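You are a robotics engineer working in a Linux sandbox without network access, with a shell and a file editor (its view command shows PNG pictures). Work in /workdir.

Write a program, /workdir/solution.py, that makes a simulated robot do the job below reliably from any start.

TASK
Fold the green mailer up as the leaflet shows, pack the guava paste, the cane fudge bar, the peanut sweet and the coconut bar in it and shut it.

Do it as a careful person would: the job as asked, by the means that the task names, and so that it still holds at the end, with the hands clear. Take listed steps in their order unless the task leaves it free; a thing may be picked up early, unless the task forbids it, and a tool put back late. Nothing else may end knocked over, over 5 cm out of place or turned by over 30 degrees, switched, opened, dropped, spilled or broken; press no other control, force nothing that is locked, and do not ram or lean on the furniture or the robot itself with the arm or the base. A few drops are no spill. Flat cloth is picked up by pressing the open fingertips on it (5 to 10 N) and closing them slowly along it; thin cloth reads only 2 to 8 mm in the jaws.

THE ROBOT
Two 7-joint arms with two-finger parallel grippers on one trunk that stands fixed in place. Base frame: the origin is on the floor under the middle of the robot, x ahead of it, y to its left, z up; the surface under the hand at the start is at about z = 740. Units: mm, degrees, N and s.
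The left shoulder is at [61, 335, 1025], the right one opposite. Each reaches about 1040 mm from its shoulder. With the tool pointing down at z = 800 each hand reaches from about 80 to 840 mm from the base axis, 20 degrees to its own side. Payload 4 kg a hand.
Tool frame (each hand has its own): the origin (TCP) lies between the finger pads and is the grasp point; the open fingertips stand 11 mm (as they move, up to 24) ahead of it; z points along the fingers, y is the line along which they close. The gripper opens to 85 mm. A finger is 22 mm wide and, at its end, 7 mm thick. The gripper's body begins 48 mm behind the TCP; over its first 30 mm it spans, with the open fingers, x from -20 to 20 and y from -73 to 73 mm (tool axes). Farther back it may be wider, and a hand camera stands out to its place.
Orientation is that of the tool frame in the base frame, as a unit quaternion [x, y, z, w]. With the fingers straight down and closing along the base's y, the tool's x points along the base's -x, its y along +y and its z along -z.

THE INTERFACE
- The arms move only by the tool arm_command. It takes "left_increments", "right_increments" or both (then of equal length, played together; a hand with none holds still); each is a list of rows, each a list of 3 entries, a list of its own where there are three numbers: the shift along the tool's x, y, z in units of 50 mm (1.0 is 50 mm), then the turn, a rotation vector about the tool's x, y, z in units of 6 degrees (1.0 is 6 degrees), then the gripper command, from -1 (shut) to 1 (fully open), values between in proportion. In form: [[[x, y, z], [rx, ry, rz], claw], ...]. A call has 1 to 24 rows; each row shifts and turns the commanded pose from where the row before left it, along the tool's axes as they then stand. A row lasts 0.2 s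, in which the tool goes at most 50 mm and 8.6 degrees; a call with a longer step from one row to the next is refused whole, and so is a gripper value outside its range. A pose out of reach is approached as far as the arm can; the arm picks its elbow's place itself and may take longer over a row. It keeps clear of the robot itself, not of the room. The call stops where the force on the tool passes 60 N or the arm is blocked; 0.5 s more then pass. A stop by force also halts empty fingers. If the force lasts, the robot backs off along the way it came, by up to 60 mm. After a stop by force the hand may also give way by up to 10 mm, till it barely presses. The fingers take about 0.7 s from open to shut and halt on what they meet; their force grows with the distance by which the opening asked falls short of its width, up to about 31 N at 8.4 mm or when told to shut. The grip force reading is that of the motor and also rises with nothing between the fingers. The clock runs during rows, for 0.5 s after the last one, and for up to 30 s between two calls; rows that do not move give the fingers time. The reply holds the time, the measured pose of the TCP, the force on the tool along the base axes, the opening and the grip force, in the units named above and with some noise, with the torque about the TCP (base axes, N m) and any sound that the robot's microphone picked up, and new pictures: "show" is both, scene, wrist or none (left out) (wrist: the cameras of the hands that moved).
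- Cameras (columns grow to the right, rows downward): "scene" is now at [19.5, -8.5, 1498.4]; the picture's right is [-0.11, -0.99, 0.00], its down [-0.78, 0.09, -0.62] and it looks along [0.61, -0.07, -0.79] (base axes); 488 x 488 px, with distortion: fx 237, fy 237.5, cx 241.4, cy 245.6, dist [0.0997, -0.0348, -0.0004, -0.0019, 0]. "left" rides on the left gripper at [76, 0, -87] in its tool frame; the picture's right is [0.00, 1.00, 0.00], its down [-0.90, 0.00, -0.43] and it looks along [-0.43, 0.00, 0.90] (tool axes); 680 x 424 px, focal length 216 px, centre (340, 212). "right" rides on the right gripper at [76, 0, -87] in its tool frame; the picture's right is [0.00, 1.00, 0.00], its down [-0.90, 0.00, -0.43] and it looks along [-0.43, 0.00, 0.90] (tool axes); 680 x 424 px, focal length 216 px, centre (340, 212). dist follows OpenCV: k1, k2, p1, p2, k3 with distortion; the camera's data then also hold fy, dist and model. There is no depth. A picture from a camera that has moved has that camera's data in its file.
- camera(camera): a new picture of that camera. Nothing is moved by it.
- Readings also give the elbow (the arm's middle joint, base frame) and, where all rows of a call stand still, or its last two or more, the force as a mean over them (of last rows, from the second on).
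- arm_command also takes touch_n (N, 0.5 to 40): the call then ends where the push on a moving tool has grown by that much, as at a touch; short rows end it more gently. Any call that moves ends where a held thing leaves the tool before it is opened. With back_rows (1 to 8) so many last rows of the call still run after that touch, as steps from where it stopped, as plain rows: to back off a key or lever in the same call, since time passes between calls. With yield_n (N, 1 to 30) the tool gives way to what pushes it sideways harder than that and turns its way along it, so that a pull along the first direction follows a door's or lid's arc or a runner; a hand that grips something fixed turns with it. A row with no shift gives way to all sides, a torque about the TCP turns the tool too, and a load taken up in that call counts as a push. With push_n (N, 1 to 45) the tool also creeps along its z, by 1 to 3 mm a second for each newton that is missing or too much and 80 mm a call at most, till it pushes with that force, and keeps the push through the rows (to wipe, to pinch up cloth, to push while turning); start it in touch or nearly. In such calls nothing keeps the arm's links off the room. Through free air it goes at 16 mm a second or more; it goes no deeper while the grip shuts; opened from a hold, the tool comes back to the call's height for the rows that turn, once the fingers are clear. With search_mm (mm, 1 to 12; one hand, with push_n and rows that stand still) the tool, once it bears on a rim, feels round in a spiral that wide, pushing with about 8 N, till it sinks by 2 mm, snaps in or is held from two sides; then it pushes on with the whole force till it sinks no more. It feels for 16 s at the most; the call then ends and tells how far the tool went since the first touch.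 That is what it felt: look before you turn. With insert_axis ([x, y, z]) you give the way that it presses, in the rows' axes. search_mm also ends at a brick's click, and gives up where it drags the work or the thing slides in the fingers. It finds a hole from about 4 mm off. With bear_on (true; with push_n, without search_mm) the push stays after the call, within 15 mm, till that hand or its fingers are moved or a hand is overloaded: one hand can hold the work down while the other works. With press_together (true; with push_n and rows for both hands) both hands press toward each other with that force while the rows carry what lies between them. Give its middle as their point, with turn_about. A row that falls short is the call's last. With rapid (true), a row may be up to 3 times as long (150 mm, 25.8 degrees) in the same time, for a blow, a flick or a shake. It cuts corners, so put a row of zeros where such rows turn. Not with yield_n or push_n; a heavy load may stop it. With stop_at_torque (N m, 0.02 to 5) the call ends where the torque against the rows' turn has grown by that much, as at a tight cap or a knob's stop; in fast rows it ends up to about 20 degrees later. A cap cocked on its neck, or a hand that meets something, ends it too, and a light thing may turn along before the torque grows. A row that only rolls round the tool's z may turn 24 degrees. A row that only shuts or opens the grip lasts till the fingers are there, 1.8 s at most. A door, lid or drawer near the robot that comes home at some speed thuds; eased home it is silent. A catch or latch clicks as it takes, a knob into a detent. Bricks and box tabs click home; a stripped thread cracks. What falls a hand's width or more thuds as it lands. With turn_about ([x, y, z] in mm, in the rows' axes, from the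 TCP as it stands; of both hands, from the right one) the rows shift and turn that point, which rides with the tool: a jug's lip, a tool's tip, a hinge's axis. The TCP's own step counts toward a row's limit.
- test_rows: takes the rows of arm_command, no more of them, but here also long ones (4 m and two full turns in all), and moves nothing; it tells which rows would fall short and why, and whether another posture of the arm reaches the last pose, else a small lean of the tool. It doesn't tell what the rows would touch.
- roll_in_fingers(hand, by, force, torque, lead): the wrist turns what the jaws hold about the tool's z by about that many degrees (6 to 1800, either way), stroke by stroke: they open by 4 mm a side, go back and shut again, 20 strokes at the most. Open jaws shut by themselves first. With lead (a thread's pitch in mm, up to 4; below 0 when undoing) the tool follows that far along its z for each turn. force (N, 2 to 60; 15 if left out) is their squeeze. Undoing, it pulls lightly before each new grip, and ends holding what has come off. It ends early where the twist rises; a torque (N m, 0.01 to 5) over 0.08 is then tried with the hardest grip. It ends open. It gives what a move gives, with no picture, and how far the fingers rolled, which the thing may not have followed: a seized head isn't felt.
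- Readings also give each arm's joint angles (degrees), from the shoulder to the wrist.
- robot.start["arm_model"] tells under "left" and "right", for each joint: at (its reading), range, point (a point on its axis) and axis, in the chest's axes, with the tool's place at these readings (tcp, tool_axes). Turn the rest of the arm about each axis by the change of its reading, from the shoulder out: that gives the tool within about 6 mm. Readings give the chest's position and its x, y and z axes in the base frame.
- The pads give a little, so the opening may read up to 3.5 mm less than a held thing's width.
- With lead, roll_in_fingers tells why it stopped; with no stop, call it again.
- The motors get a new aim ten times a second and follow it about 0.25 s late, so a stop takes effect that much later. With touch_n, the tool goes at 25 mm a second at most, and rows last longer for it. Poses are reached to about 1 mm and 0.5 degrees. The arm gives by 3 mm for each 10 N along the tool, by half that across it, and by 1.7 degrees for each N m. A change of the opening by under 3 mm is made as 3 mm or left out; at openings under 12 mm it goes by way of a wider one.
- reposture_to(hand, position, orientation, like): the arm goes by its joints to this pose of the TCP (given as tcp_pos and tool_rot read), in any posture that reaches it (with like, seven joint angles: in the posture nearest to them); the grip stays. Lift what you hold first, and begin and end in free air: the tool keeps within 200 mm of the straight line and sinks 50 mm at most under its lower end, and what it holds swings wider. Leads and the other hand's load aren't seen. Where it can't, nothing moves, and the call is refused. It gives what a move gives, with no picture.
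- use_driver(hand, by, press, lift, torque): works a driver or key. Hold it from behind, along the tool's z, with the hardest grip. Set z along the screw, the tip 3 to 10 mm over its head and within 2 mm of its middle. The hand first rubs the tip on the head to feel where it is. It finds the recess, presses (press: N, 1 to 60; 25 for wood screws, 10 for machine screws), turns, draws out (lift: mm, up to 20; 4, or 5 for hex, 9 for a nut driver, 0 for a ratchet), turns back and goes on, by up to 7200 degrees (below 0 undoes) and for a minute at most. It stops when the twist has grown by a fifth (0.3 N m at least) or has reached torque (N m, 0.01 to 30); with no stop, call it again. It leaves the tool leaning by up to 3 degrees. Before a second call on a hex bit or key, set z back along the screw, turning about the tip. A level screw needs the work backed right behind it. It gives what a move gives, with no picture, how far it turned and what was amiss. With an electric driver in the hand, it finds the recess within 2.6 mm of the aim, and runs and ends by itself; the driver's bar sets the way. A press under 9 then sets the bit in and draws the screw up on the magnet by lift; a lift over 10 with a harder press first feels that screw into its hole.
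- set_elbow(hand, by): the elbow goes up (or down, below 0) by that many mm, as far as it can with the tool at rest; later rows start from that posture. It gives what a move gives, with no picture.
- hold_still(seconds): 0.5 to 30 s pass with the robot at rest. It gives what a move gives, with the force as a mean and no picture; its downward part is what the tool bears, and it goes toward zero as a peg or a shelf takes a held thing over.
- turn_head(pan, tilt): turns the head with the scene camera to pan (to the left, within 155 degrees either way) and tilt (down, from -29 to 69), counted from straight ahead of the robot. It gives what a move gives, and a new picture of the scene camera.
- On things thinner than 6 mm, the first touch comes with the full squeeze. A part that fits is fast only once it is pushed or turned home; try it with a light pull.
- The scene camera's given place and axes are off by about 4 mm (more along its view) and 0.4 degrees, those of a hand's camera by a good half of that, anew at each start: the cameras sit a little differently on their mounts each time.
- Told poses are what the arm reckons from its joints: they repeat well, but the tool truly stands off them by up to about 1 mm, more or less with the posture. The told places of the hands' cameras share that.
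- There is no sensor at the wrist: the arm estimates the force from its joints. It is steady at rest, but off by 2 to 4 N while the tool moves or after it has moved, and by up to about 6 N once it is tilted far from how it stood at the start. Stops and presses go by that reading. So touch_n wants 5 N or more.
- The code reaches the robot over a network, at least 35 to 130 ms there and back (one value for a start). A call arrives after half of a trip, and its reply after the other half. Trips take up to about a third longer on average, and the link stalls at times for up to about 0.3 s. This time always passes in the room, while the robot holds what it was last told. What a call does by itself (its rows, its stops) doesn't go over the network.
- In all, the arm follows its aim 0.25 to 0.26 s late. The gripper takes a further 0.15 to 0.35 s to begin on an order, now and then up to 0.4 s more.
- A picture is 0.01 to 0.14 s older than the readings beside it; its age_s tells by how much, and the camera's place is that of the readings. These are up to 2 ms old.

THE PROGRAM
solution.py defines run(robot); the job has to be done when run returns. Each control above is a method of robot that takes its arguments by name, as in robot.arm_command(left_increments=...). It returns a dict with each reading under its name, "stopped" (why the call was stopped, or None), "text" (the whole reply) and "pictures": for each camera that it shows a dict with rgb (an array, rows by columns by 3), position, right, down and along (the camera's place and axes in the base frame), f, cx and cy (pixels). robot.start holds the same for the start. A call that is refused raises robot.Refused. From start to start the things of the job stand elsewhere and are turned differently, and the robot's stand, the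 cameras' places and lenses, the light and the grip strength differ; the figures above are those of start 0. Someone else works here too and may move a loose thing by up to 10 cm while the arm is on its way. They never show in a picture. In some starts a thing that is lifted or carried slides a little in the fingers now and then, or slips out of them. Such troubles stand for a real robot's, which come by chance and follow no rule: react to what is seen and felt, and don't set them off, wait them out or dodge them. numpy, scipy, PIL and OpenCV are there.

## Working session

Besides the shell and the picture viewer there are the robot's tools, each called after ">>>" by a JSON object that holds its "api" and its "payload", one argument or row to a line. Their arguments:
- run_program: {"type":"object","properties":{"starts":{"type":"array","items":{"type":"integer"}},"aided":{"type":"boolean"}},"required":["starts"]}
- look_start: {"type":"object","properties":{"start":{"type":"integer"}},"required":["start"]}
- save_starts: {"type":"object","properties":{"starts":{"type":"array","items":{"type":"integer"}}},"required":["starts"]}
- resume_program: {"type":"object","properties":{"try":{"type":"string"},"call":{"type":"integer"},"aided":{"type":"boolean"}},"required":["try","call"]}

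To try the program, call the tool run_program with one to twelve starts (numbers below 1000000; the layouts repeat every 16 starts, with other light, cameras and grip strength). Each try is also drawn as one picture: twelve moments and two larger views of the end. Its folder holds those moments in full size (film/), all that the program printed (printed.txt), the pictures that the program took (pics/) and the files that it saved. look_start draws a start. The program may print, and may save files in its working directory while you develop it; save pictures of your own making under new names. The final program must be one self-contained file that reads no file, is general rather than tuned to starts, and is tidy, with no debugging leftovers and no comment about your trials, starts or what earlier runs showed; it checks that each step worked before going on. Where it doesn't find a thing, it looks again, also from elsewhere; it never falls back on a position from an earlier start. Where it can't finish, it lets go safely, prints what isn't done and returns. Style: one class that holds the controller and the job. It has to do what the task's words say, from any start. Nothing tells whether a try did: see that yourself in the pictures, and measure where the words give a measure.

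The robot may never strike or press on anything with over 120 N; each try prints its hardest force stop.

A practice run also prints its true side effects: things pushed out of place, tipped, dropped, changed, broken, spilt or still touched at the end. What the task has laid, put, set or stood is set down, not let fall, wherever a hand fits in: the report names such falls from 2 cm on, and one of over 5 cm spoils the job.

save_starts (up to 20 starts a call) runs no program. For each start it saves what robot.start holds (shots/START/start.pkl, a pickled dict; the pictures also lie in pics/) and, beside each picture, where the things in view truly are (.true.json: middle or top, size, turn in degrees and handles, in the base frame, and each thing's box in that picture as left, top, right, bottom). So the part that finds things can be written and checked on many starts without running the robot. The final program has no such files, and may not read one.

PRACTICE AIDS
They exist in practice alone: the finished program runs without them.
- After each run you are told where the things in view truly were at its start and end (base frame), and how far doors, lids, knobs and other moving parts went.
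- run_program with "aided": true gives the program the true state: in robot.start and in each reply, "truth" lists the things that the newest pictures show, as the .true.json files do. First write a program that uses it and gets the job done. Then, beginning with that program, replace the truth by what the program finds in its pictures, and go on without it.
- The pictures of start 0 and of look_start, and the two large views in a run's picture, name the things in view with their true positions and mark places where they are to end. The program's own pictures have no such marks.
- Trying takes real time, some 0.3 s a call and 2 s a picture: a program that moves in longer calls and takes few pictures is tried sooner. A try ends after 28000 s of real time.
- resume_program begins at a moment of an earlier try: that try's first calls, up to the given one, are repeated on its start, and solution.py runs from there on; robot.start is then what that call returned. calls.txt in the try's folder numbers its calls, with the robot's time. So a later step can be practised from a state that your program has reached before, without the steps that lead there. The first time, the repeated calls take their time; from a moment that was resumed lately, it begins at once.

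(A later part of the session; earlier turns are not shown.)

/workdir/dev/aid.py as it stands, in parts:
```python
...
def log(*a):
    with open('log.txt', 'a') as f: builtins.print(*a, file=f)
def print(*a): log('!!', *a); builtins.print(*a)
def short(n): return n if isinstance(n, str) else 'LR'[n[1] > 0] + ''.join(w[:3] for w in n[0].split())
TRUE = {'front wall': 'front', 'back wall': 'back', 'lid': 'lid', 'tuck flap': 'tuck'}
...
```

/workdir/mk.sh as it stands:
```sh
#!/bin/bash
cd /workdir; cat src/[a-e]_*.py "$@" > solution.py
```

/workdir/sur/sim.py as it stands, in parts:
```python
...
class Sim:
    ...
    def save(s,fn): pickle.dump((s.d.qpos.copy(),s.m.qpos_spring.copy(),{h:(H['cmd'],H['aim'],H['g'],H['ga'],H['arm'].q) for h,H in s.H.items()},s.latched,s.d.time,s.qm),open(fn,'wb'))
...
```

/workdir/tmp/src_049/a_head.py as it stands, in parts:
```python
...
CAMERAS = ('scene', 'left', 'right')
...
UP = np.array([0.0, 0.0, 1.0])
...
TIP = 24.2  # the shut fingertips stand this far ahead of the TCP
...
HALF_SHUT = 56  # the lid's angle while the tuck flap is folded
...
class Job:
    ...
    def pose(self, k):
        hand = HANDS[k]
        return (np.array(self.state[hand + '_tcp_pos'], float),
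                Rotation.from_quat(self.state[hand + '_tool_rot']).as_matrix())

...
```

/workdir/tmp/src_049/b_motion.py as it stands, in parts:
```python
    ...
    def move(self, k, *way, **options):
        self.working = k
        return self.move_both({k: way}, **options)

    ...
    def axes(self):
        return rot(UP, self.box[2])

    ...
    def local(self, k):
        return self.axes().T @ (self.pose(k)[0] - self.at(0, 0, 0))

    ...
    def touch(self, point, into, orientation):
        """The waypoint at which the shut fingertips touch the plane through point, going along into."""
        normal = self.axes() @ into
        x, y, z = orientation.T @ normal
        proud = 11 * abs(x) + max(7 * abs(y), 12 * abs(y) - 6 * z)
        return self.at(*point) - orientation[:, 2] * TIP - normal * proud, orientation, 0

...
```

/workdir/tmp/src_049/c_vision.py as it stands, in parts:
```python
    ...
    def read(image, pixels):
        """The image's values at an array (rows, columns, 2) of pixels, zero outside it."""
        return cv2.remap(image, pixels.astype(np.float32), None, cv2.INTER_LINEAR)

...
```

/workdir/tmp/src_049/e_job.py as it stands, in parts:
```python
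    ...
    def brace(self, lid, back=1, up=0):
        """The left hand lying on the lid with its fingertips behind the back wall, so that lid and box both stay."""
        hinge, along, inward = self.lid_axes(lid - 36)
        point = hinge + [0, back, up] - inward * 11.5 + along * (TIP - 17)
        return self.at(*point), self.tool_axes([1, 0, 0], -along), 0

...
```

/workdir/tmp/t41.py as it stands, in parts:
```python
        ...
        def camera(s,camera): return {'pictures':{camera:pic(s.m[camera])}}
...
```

View /workdir/tmp/m.png

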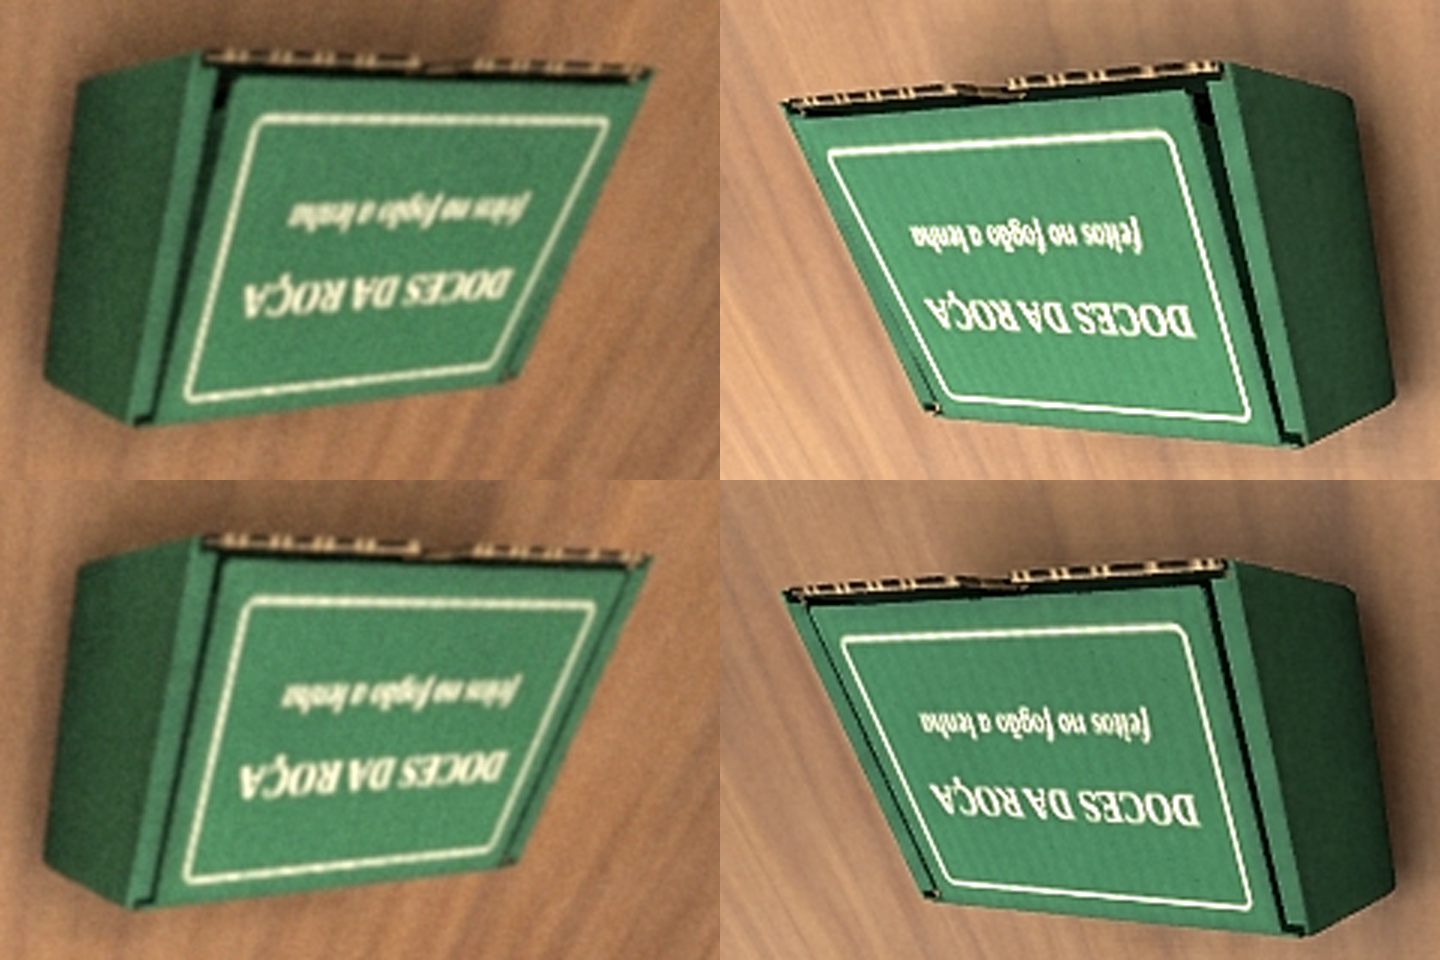

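```bash
cd /workdir && python3 - <<'EOF'
s=open('dev/aid.py').read()
# keep the harness, plan comes from tmp/p.py
print(s.count('def plan'))
EOF
cat > tmp/p.py <<'EOF'
def truth(j, tag):
    T = {}
    for c in CAMERAS:
        for t in j.robot.camera(camera=c).get('truth') or []: T[t['name']] = t
    log('   TRUE', tag, *[f"{short(TRUE[n[13:]])}={t['now']:.1f}@{t['centre']}" for n, t in T.items() if 'now' in t and n[13:] in ('lid', 'tuck flap', 'back wall', 'front wall', 'left lid wing', 'right lid wing', 'left inner wall', 'right inner wall')])
def plan(j):
    j.box = np.array([590.6, -0.2, -90.4]); j.grip = {1: 0, -1: 0}
    o = j.brace(HALF_SHUT)[1]
    on = lambda u, h: j.touch((u, -28, h), -UP, o)
    truth(j, 'start')
    j.move(-1, on(0, 115), on(0, 85))
    j.move(-1, on(0, 48), step=5, rest=5); log('h', 48 + j.pose(-1)[0][2] - j.aim[-1][0][2], j.state['left_force']); truth(j, 48)
    for h in (44, 40, 36):
        j.move(-1, on(0, h), step=5, rest=5); log('h', h + j.pose(-1)[0][2] - j.aim[-1][0][2], j.state['left_force']); truth(j, h)
        if j.state['left_force'][2] > 45: break
    j.move(-1, on(0, 60), on(0, 115), step=25); truth(j, 'end')
EOF
./mk.sh dev/aid.py tmp/p.py
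```

```text
1
```

>>> {"api": "resume_program", "payload": {
  "try": "049_start161",
  "call": 377,
  "aided": true
}}

```text
start 161: the program ran to its end; ended at 683 s after 24 calls; force stops 0; side effects: none; picture: runs/050_start161/film.png
truly, at the start (base frame, mm): green mailer middle [523.0, 14.0, 741.0], turned -86.0 degrees; guava paste middle [560.0, 278.0, 750.0], turned 100.0 degrees; green mailer inside top [527.0, 14.0, 743.0], turned -86.0 degrees; cane fudge bar middle [724.0, 351.0, 750.0], turned 107.0 degrees; peanut sweet middle [515.0, -383.0, 749.0], turned 11.0 degrees; coconut bar middle [612.0, -312.0, 749.0], turned -70.0 degrees; green mailer left inner wall middle [509.0, 200.0, 741.0], turned to 0.0 degrees (shut 90.0, open 0.0); green mailer left wall top middle [511.0, 168.0, 741.0], turned to 0.0 degrees (shut 90.0, open 0.0); green mailer left outer wall middle [514.0, 136.0, 741.0], turned to -0.0 degrees (shut 90.0, open 0.0); green mailer left front ear middle [433.0, 121.0, 741.0], turned to -0.0 degrees (shut 90.0, open 0.0); green mailer left back ear middle [596.0, 133.0, 741.0], turned to 0.0 degrees (shut 90.0, open 0.0); green mailer right front ear middle [450.0, -106.0, 741.0], turned to -0.0 degrees (shut 90.0, open 0.0); green mailer left lid wing middle [680.0, 129.0, 741.0], turned to 0.0 degrees (shut 90.0, open 0.0); green mailer right inner wall middle [537.0, -172.0, 741.0], turned to 0.0 degrees (shut 90.0, open 0.0); green mailer right wall top middle [535.0, -141.0, 741.0], turned to 0.0 degrees (shut 90.0, open 0.0); green mailer front wall middle [440.0, 8.0, 741.0], turned to 0.0 degrees (shut 90.0, open 0.0)
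truly, at the end (base frame, mm): green mailer lid middle [594.0, -1.0, 797.0], turned to 91.5 degrees (shut 90.0, open 0.0); green mailer front wall middle [539.0, -3.0, 770.0], turned to 89.3 degrees (shut 90.0, open 0.0); green mailer tuck flap middle [543.0, -3.0, 769.0], turned to 88.1 degrees (shut 90.0, open 0.0); green mailer right front ear middle [566.0, -92.0, 769.0], turned to 89.5 degrees (shut 90.0, open 0.0); green mailer right wall top middle [597.0, -91.0, 799.0], turned to 93.8 degrees (shut 90.0, open 0.0); green mailer left wall top middle [591.0, 89.0, 800.0], turned to 88.3 degrees (shut 90.0, open 0.0); green mailer right outer wall middle [597.0, -94.0, 771.0], turned to 89.5 degrees (shut 90.0, open 0.0); green mailer right lid wing middle [597.0, -83.0, 776.0], turned to 88.9 degrees (shut 90.0, open 0.0); green mailer right inner wall middle [596.0, -87.0, 771.0], turned to 85.5 degrees (shut 90.0, open 0.0); green mailer left inner wall middle [591.0, 85.0, 771.0], turned to 91.0 degrees (shut 90.0, open 0.0); green mailer back wall middle [647.0, 1.0, 771.0], turned to 91.1 degrees (shut 90.0, open 0.0); leaflet middle [947.0, -15.0, 873.0], turned -96.0 degrees
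truly, parts that move: green mailer left inner wall turns from 90 (shut) to 0 (open) degrees: 0 at the start, 0 to 108.4 on the way, 91 at the end; green mailer left wall top turns from 90 (shut) to 0 (open) degrees: 0 at the start, 0 to 97.1 on the way, 88.3 at the end; green mailer left outer wall turns from 90 (shut) to 0 (open) degrees: -0 at the start, -0 to 90.5 on the way, 89.5 at the end; green mailer left front ear turns from 90 (shut) to 0 (open) degrees: -0 at the start, -25.6 to 171.5 on the way, 89.5 at the end; green mailer left back ear turns from 90 (shut) to 0 (open) degrees: 0 at the start, -27.9 to 168.8 on the way, 89.5 at the end; green mailer right front ear turns from 90 (shut) to 0 (open) degrees: -0 at the start, -25.6 to 172 on the way, 89.5 at the end; green mailer left lid wing turns from 90 (shut) to 0 (open) degrees: 0 at the start, -0.5 to 92.3 on the way, 88.8 at the end; green mailer right inner wall turns from 90 (shut) to 0 (open) degrees: 0 at the start, 0 to 106.7 on the way, 85.5 at the end
```

```bash
cd /workdir && ./mk.sh; cat runs/050_start161/log.txt
```

```text
   TRUE start lid=86.1@[594.0, -1.0, 802.0] back=91.3@[647.0, 1.0, 771.0] Rwin=88.8@[595.0, -83.0, 781.0] Lwin=88.8@[590.0, 82.0, 781.0] Rinn=85.5@[596.0, -87.0, 771.0] tuck=93.3@[542.0, -2.0, 779.0] front=89.2@[539.0, -3.0, 770.0]
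[plan:1528] 672.5
[plan:1529] 675.6 L e=0,0,7 F=-2,-3,9
h 54.5652975737014 [-2.5, 2.4, 8.7]
   TRUE 48 lid=91.5@[594.0, -1.0, 797.0] front=89.3@[539.0, -3.0, 770.0] tuck=88.0@[542.0, -2.0, 769.0] Rwin=88.9@[597.0, -83.0, 776.0] back=91.1@[647.0, 1.0, 771.0] Rinn=85.5@[596.0, -87.0, 771.0] Linn=91.0@[591.0, 86.0, 771.0]
[plan:1531] 677.5 L e=0,0,10 F=-4,-5,15
h 54.365297573701355 [-4.6, 4.4, 15.4]
   TRUE 44 lid=91.5@[594.0, -1.0, 797.0] front=89.3@[539.0, -3.0, 770.0] tuck=88.0@[542.0, -2.0, 769.0] Rwin=88.9@[597.0, -83.0, 776.0] back=91.1@[647.0, 1.0, 771.0] Linn=91.0@[591.0, 85.0, 771.0] Rinn=85.5@[596.0, -87.0, 771.0]
[plan:1531] 679.5 L e=0,0,14 F=-6,-7,22
h 54.16529757370131 [-6.5, 5.9, 21.9]
   TRUE 40 lid=91.5@[594.0, -1.0, 797.0] front=89.3@[539.0, -3.0, 770.0] tuck=88.0@[542.0, -2.0, 769.0] Rwin=88.9@[597.0, -83.0, 776.0] back=91.1@[647.0, 1.0, 771.0] Linn=91.0@[591.0, 85.0, 771.0] Rinn=85.5@[596.0, -87.0, 771.0]
[plan:1531] 681.4 L e=0,0,18 F=-7,-8,27
h 54.0652975737014 [-7.9, 7.2, 26.8]
   TRUE 36 lid=91.5@[594.0, -1.0, 797.0] front=89.3@[539.0, -3.0, 770.0] tuck=88.0@[542.0, -3.0, 769.0] Rwin=88.9@[597.0, -83.0, 776.0] back=91.1@[647.0, 1.0, 771.0] Linn=91.0@[591.0, 85.0, 771.0] Rinn=85.5@[596.0, -87.0, 771.0]
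[plan:1533] 683.0
   TRUE end lid=91.5@[594.0, -1.0, 797.0] front=89.3@[539.0, -3.0, 770.0] tuck=88.1@[543.0, -3.0, 769.0] Rwin=88.9@[597.0, -83.0, 776.0] Rinn=85.5@[596.0, -87.0, 771.0] Linn=91.0@[591.0, 85.0, 771.0] back=91.1@[647.0, 1.0, 771.0]
```

```bash
cd /workdir && python3 - <<'EOF'
s=open('tmp/p.py').read()
s=s[:s.index('def plan(j):')]+'''def plan(j):
    j.box = np.array([590.6, -0.2, -90.4]); j.grip = {1: 0, -1: 0}
    log(j.state['time_s'], j.state['text'])
    log('local', j.local(-1), j.local(-1) + j.axes().T @ j.pose(-1)[1][:, 2] * TIP)
    o = j.brace(HALF_SHUT)[1]
    log('aim48', j.touch((0, -28, 48), -UP, o)[0], 'pose', j.pose(-1)[0])
    truth(j, 'start')
'''
open('tmp/p.py','w').write(s)
EOF
./mk.sh dev/aid.py tmp/p.py
```

```text
(no output)
```

>>> {"api": "resume_program", "payload": {
  "try": "049_start161",
  "call": 379,
  "aided": true
}}

```text
start 161: the program ran to its end; ended at 676 s after 3 calls; force stops 0; side effects: sweet box lid is still touched; picture: runs/051_start161/film.png
truly, at the start (base frame, mm): green mailer middle [523.0, 14.0, 741.0], turned -86.0 degrees; guava paste middle [560.0, 278.0, 750.0], turned 100.0 degrees; green mailer inside top [527.0, 14.0, 743.0], turned -86.0 degrees; cane fudge bar middle [724.0, 351.0, 750.0], turned 107.0 degrees; peanut sweet middle [515.0, -383.0, 749.0], turned 11.0 degrees; coconut bar middle [612.0, -312.0, 749.0], turned -70.0 degrees; green mailer left inner wall middle [509.0, 200.0, 741.0], turned to 0.0 degrees (shut 90.0, open 0.0); green mailer left wall top middle [511.0, 168.0, 741.0], turned to 0.0 degrees (shut 90.0, open 0.0); green mailer left outer wall middle [514.0, 136.0, 741.0], turned to -0.0 degrees (shut 90.0, open 0.0);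 green mailer left front ear middle [433.0, 121.0, 741.0], turned to -0.0 degrees (shut 90.0, open 0.0); green mailer left back ear middle [596.0, 133.0, 741.0], turned to 0.0 degrees (shut 90.0, open 0.0); green mailer right front ear middle [450.0, -106.0, 741.0], turned to -0.0 degrees (shut 90.0, open 0.0); green mailer left lid wing middle [680.0, 129.0, 741.0], turned to 0.0 degrees (shut 90.0, open 0.0); green mailer right inner wall middle [537.0, -172.0, 741.0], turned to 0.0 degrees (shut 90.0, open 0.0); green mailer right wall top middle [535.0, -141.0, 741.0], turned to 0.0 degrees (shut 90.0, open 0.0); green mailer front wall middle [440.0, 8.0, 741.0], turned to 0.0 degrees (shut 90.0, open 0.0)
truly, at the end (base frame, mm): green mailer lid middle [594.0, -1.0, 797.0], turned to 91.4 degrees (shut 90.0, open 0.0); green mailer front wall middle [539.0, -3.0, 770.0], turned to 89.2 degrees (shut 90.0, open 0.0); green mailer tuck flap middle [542.0, -2.0, 769.0], turned to 88.2 degrees (shut 90.0, open 0.0); green mailer left wall top middle [591.0, 89.0, 800.0], turned to 88.3 degrees (shut 90.0, open 0.0); green mailer right wall top middle [597.0, -91.0, 799.0], turned to 93.8 degrees (shut 90.0, open 0.0); green mailer right lid wing middle [597.0, -83.0, 776.0], turned to 88.9 degrees (shut 90.0, open 0.0); green mailer back wall middle [647.0, 1.0, 771.0], turned to 91.2 degrees (shut 90.0, open 0.0); green mailer left inner wall middle [591.0, 86.0, 771.0], turned to 91.0 degrees (shut 90.0, open 0.0); green mailer right front ear middle [566.0, -92.0, 769.0], turned to 89.5 degrees (shut 90.0, open 0.0); green mailer right inner wall middle [596.0, -87.0, 771.0], turned to 85.5 degrees (shut 90.0, open 0.0); green mailer right outer wall middle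 [597.0, -94.0, 771.0], turned to 89.5 degrees (shut 90.0, open 0.0); leaflet middle [947.0, -15.0, 873.0], turned -96.0 degrees
truly, parts that move: green mailer left inner wall turns from 90 (shut) to 0 (open) degrees: 0 at the start, 0 to 91 on the way, 91 at the end; green mailer left wall top turns from 90 (shut) to 0 (open) degrees: 0 at the start, 0 to 88.3 on the way, 88.3 at the end; green mailer left outer wall turns from 90 (shut) to 0 (open) degrees: -0 at the start, -0 to -0 on the way, -0 at the end; green mailer left front ear turns from 90 (shut) to 0 (open) degrees: -0 at the start, -0 to -0 on the way, -0 at the end; green mailer left back ear turns from 90 (shut) to 0 (open) degrees: 0 at the start, 0 to 0 on the way, 0 at the end; green mailer right front ear turns from 90 (shut) to 0 (open) degrees: -0 at the start, -0 to 89.5 on the way, 89.5 at the end; green mailer left lid wing turns from 90 (shut) to 0 (open) degrees: 0 at the start, 0 to 0 on the way, 0 at the end; green mailer right inner wall turns from 90 (shut) to 0 (open) degrees: 0 at the start, 0 to 85.5 on the way, 85.5 at the end
```

```bash
cd /workdir && ./mk.sh; cat runs/051_start161/log.txt
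```

```text
675.5 time_s: 675.5
left_tcp_pos: [556.0, 0.8, 819.8]
left_tool_rot: [-0.694, 0.698, -0.125, 0.124]
left_force: [-1.3, 2.8, 9.0]
left_mean force: [-1.25, 2.77, 8.97]
left_wrist_torque: [-0.06, -0.01, 0.13]
left_gripper_width: 0.0
left_gripper_force: 20.0
left_joint angles: [15.9, 51.4, -42.5, 90.9, 66.0, 50.6, 2.3]
left_elbow: [376.1, 248.1, 1290.9]
right_tcp_pos: [490.9, -129.7, 850.0]
right_tool_rot: [0.792, -0.37, 0.127, -0.469]
right_force: [-2.6, -1.0, -2.8]
right_mean force: [-2.55, -0.93, -2.84]
right_wrist_torque: [0.25, -0.54, -0.05]
right_gripper_width: 0.0
right_gripper_force: 20.0
right_joint angles: [-24.4, 50.7, -33.1, 140.7, 32.0, -45.7, -70.8]
right_elbow: [352.0, -468.9, 1294.2]
left joints allow a turn about the tool's z of: [180.0, -270.0]
chest position: [-0.2, 0.1, 1024.7]
chest axes: [[1.0, 0.0, 0.0002], [0.0, 1.0, -0.0001], [-0.0002, 0.0001, 1.0]]
head pan, tilt: [0.1, 52.0]
local [ -0.75842402 -34.60613808  79.8       ] [ -0.75919349 -26.21678834  57.10068701]
aim48 [5.54323997e+02 5.32583942e-02 8.13134702e+02] pose [5.560e+02 8.000e-01 8.198e+02]
   TRUE start lid=91.4@[594.0, -1.0, 797.0] front=89.2@[539.0, -3.0, 770.0] tuck=88.2@[542.0, -2.0, 769.0] Rwin=88.9@[597.0, -83.0, 776.0] back=91.2@[647.0, 1.0, 771.0] Rinn=85.5@[596.0, -87.0, 771.0] Linn=91.0@[591.0, 86.0, 771.0]
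```

```bash
cd /workdir && python3 - <<'EOF'
from PIL import Image
import numpy as np
out=[]
for f in ('runs/049_start161/film/10_679s.png','runs/049_start161/pics/431_scene.png','runs/049_start161/pics/451_scene.png','runs/049_start162/pics/'+sorted(x for x in __import__('os').listdir('runs/049_start162/pics') if x.endswith('scene.png'))[-1]):
    im=Image.open(f).convert('RGB'); print(im.size); s=im.width/488
    out.append(np.clip(np.array(im.crop([int(a*s) for a in (190,185,295,275)]).resize((735,630),Image.BICUBIC))*1.3,0,255).astype(np.uint8))
Image.fromarray(np.vstack([np.hstack(out[:2]),np.hstack(out[2:])])).save('tmp/m.png')
EOF
diff <(cut -d' ' -f1,2,4 runs/049_start161/calls.txt | head -379) <(cut -d' ' -f1,2,4 runs/051_start161/calls.txt | head -379) | head -8; head -5 runs/051_start161/calls.txt
```

```text
(640, 400)
(488, 488)
(488, 488)
(488, 488)
377,379c377,379
< 377 657.5 arm_command
< 378 659.0 arm_command
< 379 662.1 arm_command
---
> 377 670.8 arm_command
> 378 672.3 arm_command
> 379 675.5 arm_command
1 1.1 s turn_head
2 2.7 s arm_command
3 3.8 s reposture_to
4 5.2 s reposture_to
5 6.8 s arm_command
```

View /workdir/tmp/m.png

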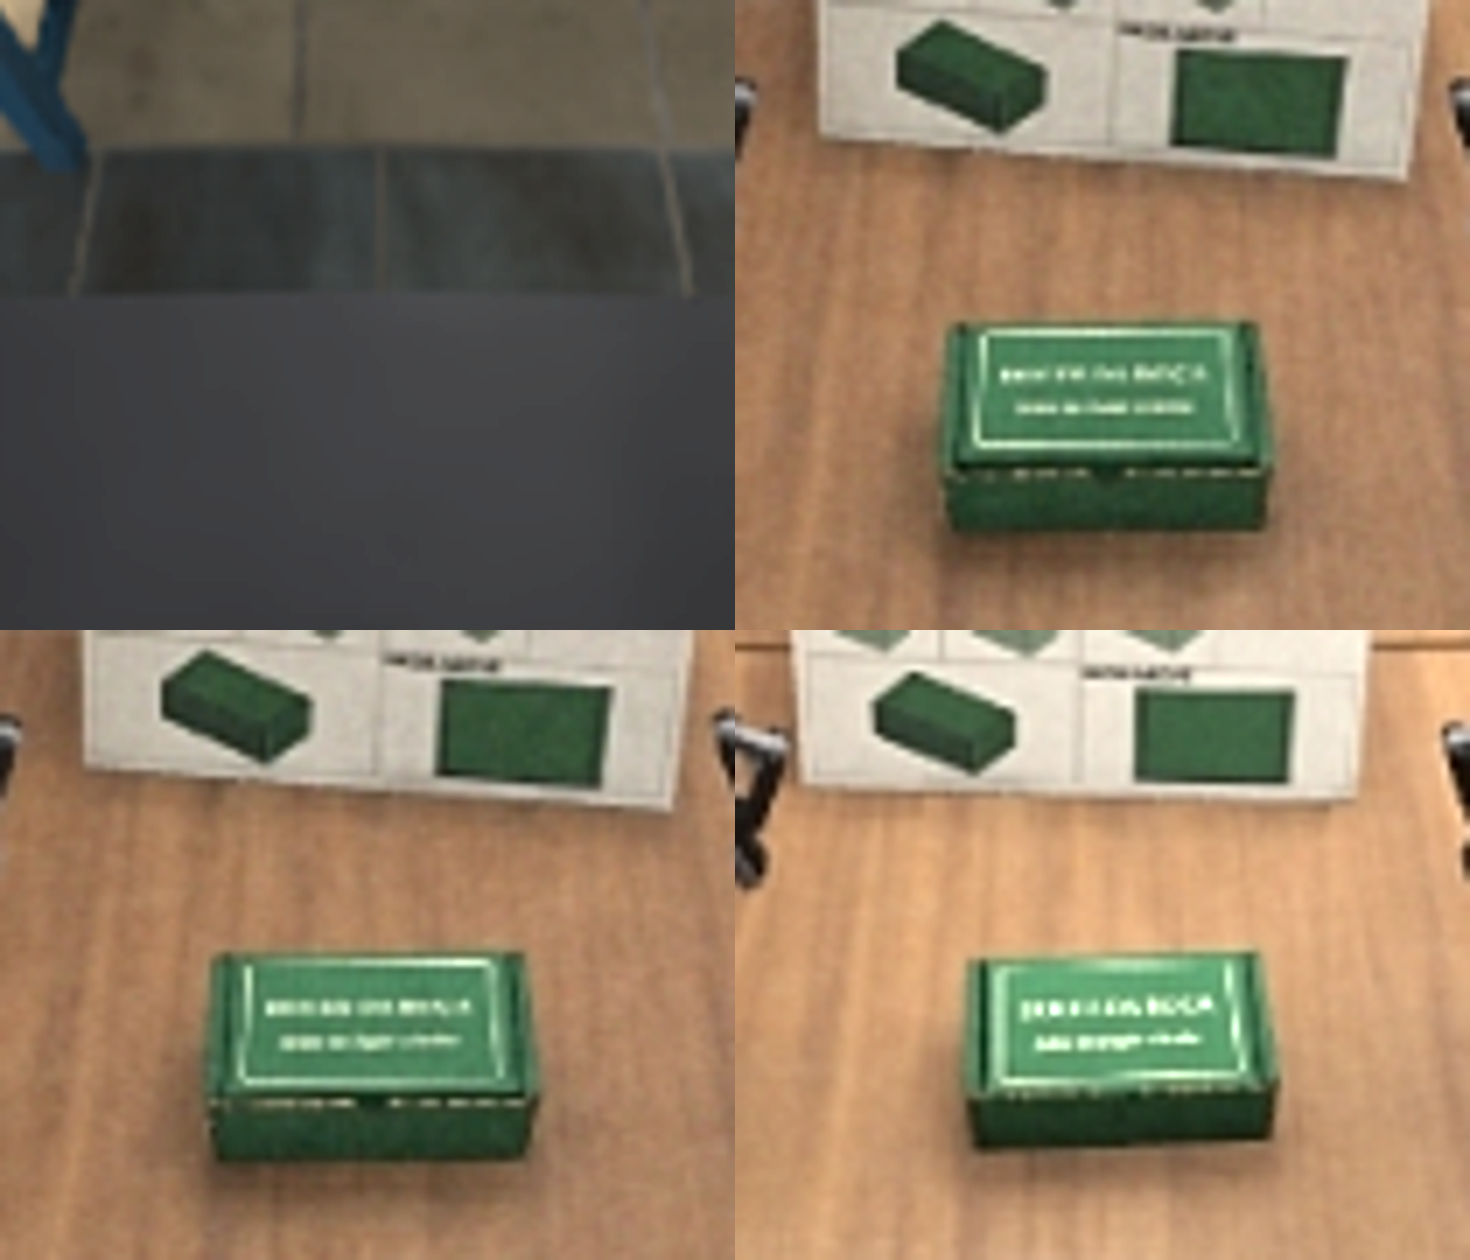

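```bash
cd /workdir && paste <(cut -d' ' -f1,2,4 runs/049_start161/calls.txt | head -378) <(cut -d' ' -f2 runs/050_start161/calls.txt | head -378) | awk '{d=$4-$2; if (d-p>0.3||d-p<-0.3) print $0, d; p=d}' | head -20; echo; ls runs/049_start148/pics/*.png | xargs -n1 basename | sed -n 30,70p | tr '\n' ' '; echo; sed -n 195,262p runs/049_start148/calls.txt | awk '{printf "%s %s %s; ", $1,$2,substr($4,1,4)}'; ls runs/049_start148/film
```

```text
239 424.0 reposture_to	426.5 2.5
240 435.8 reposture_to	445.5 9.7
241 438.5 arm_command	447.4 8.9
290 503.4 arm_command	512.7 9.3
292 505.8 arm_command	515.8 10
299 516.7 arm_command	527.2 10.5
317 537.9 arm_command	549.1 11.2
321 543.8 arm_command	554.2 10.4
327 549.6 arm_command	559.3 9.7
338 566.0 arm_command	576.4 10.4
339 567.0 arm_command	578.1 11.1
354 592.0 arm_command	604.0 12
359 606.3 arm_command	618.9 12.6
361 614.2 arm_command	626.2 12
372 647.2 arm_command	660.0 12.8
375 653.2 arm_command	666.6 13.4
378 659.0 arm_command	670.8 11.8

070_left.png 076_scene.png 077_right.png 078_left.png 094_scene.png 095_right.png 112_scene.png 113_right.png 125_scene.png 126_right.png 132_scene.png 133_left.png 145_scene.png 146_left.png 157_scene.png 158_left.png 170_scene.png 171_left.png 197_scene.png 198_right.png 213_scene.png 214_right.png 215_left.png 216_scene.png 217_right.png 218_left.png 223_scene.png 224_right.png 228_scene.png 229_right.png 256_scene.png 257_right.png 258_left.png 262_scene.png 263_right.png 266_left.png 268_left.png 273_scene.png 274_right.png 282_left.png 287_scene.png 
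195 344.1 arm_; 196 344.9 arm_; 197 345.8 arm_; 198 345.9 came; 199 346.0 came; 200 346.9 arm_; 201 347.8 arm_; 202 348.6 arm_; 203 348.6 came; 204 348.7 came; 205 350.8 arm_; 206 352.5 arm_; 207 356.5 arm_; 208 358.0 arm_; 209 360.2 arm_; 210 361.1 arm_; 211 362.7 arm_; 212 364.4 arm_; 213 366.3 arm_; 214 368.3 arm_; 215 370.5 arm_; 216 371.6 arm_; 217 373.1 arm_; 218 375.1 arm_; 219 375.8 arm_; 220 377.4 arm_; 221 378.1 arm_; 222 380.3 arm_; 223 382.2 arm_; 224 384.2 arm_; 225 385.9 arm_; 226 387.4 repo; 227 388.2 repo; 228 390.9 arm_; 229 390.9 came; 230 391.0 came; 231 391.1 came; 232 392.0 arm_; 233 394.1 arm_; 234 395.3 arm_; 235 395.4 came; 236 395.4 came; 237 396.3 arm_; 238 399.4 arm_; 239 399.5 came; 240 401.1 arm_; 241 401.2 came; 242 402.6 arm_; 243 405.7 arm_; 244 407.1 arm_; 245 409.8 arm_; 246 409.9 came; 247 409.9 came; 248 411.4 arm_; 249 413.2 arm_; 250 414.6 arm_; 251 415.7 arm_; 252 416.9 arm_; 253 418.7 arm_; 254 420.2 arm_; 255 420.3 came; 256 422.0 arm_; 257 422.8 arm_; 258 424.9 arm_; 259 426.1 arm_; 260 426.1 came; 261 426.2 came; 262 427.1 arm_; 00_0s.png
01_41s.png
02_78s.png
03_103s.png
04_190s.png
05_256s.png
06_339s.png
07_391s.png
08_449s.png
09_495s.png
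10_552s.png
11_647s.png
```

```bash
cd /workdir; cmp solution.py tmp/solution_049.py && echo same; wc solution.py; ls; ls runs 2>/dev/null | tail -20
```

```text
same
 1423  9287 75767 solution.py
__pycache__
dev
f2.sh
flt.sh
jt.py
lg.sh
mk.sh
mont.py
pics
rl.sh
runs
sa.sh
sg.sh
shots
solution.py
src
start0
sur
tmp
048_start150
048_start151
048_start152
048_start153
048_start154
048_start155
049_start148
049_start156
049_start157
049_start158
049_start159
049_start160
049_start161
049_start162
049_start163
049_start164
049_start165
049_start166
050_start161
051_start161
```

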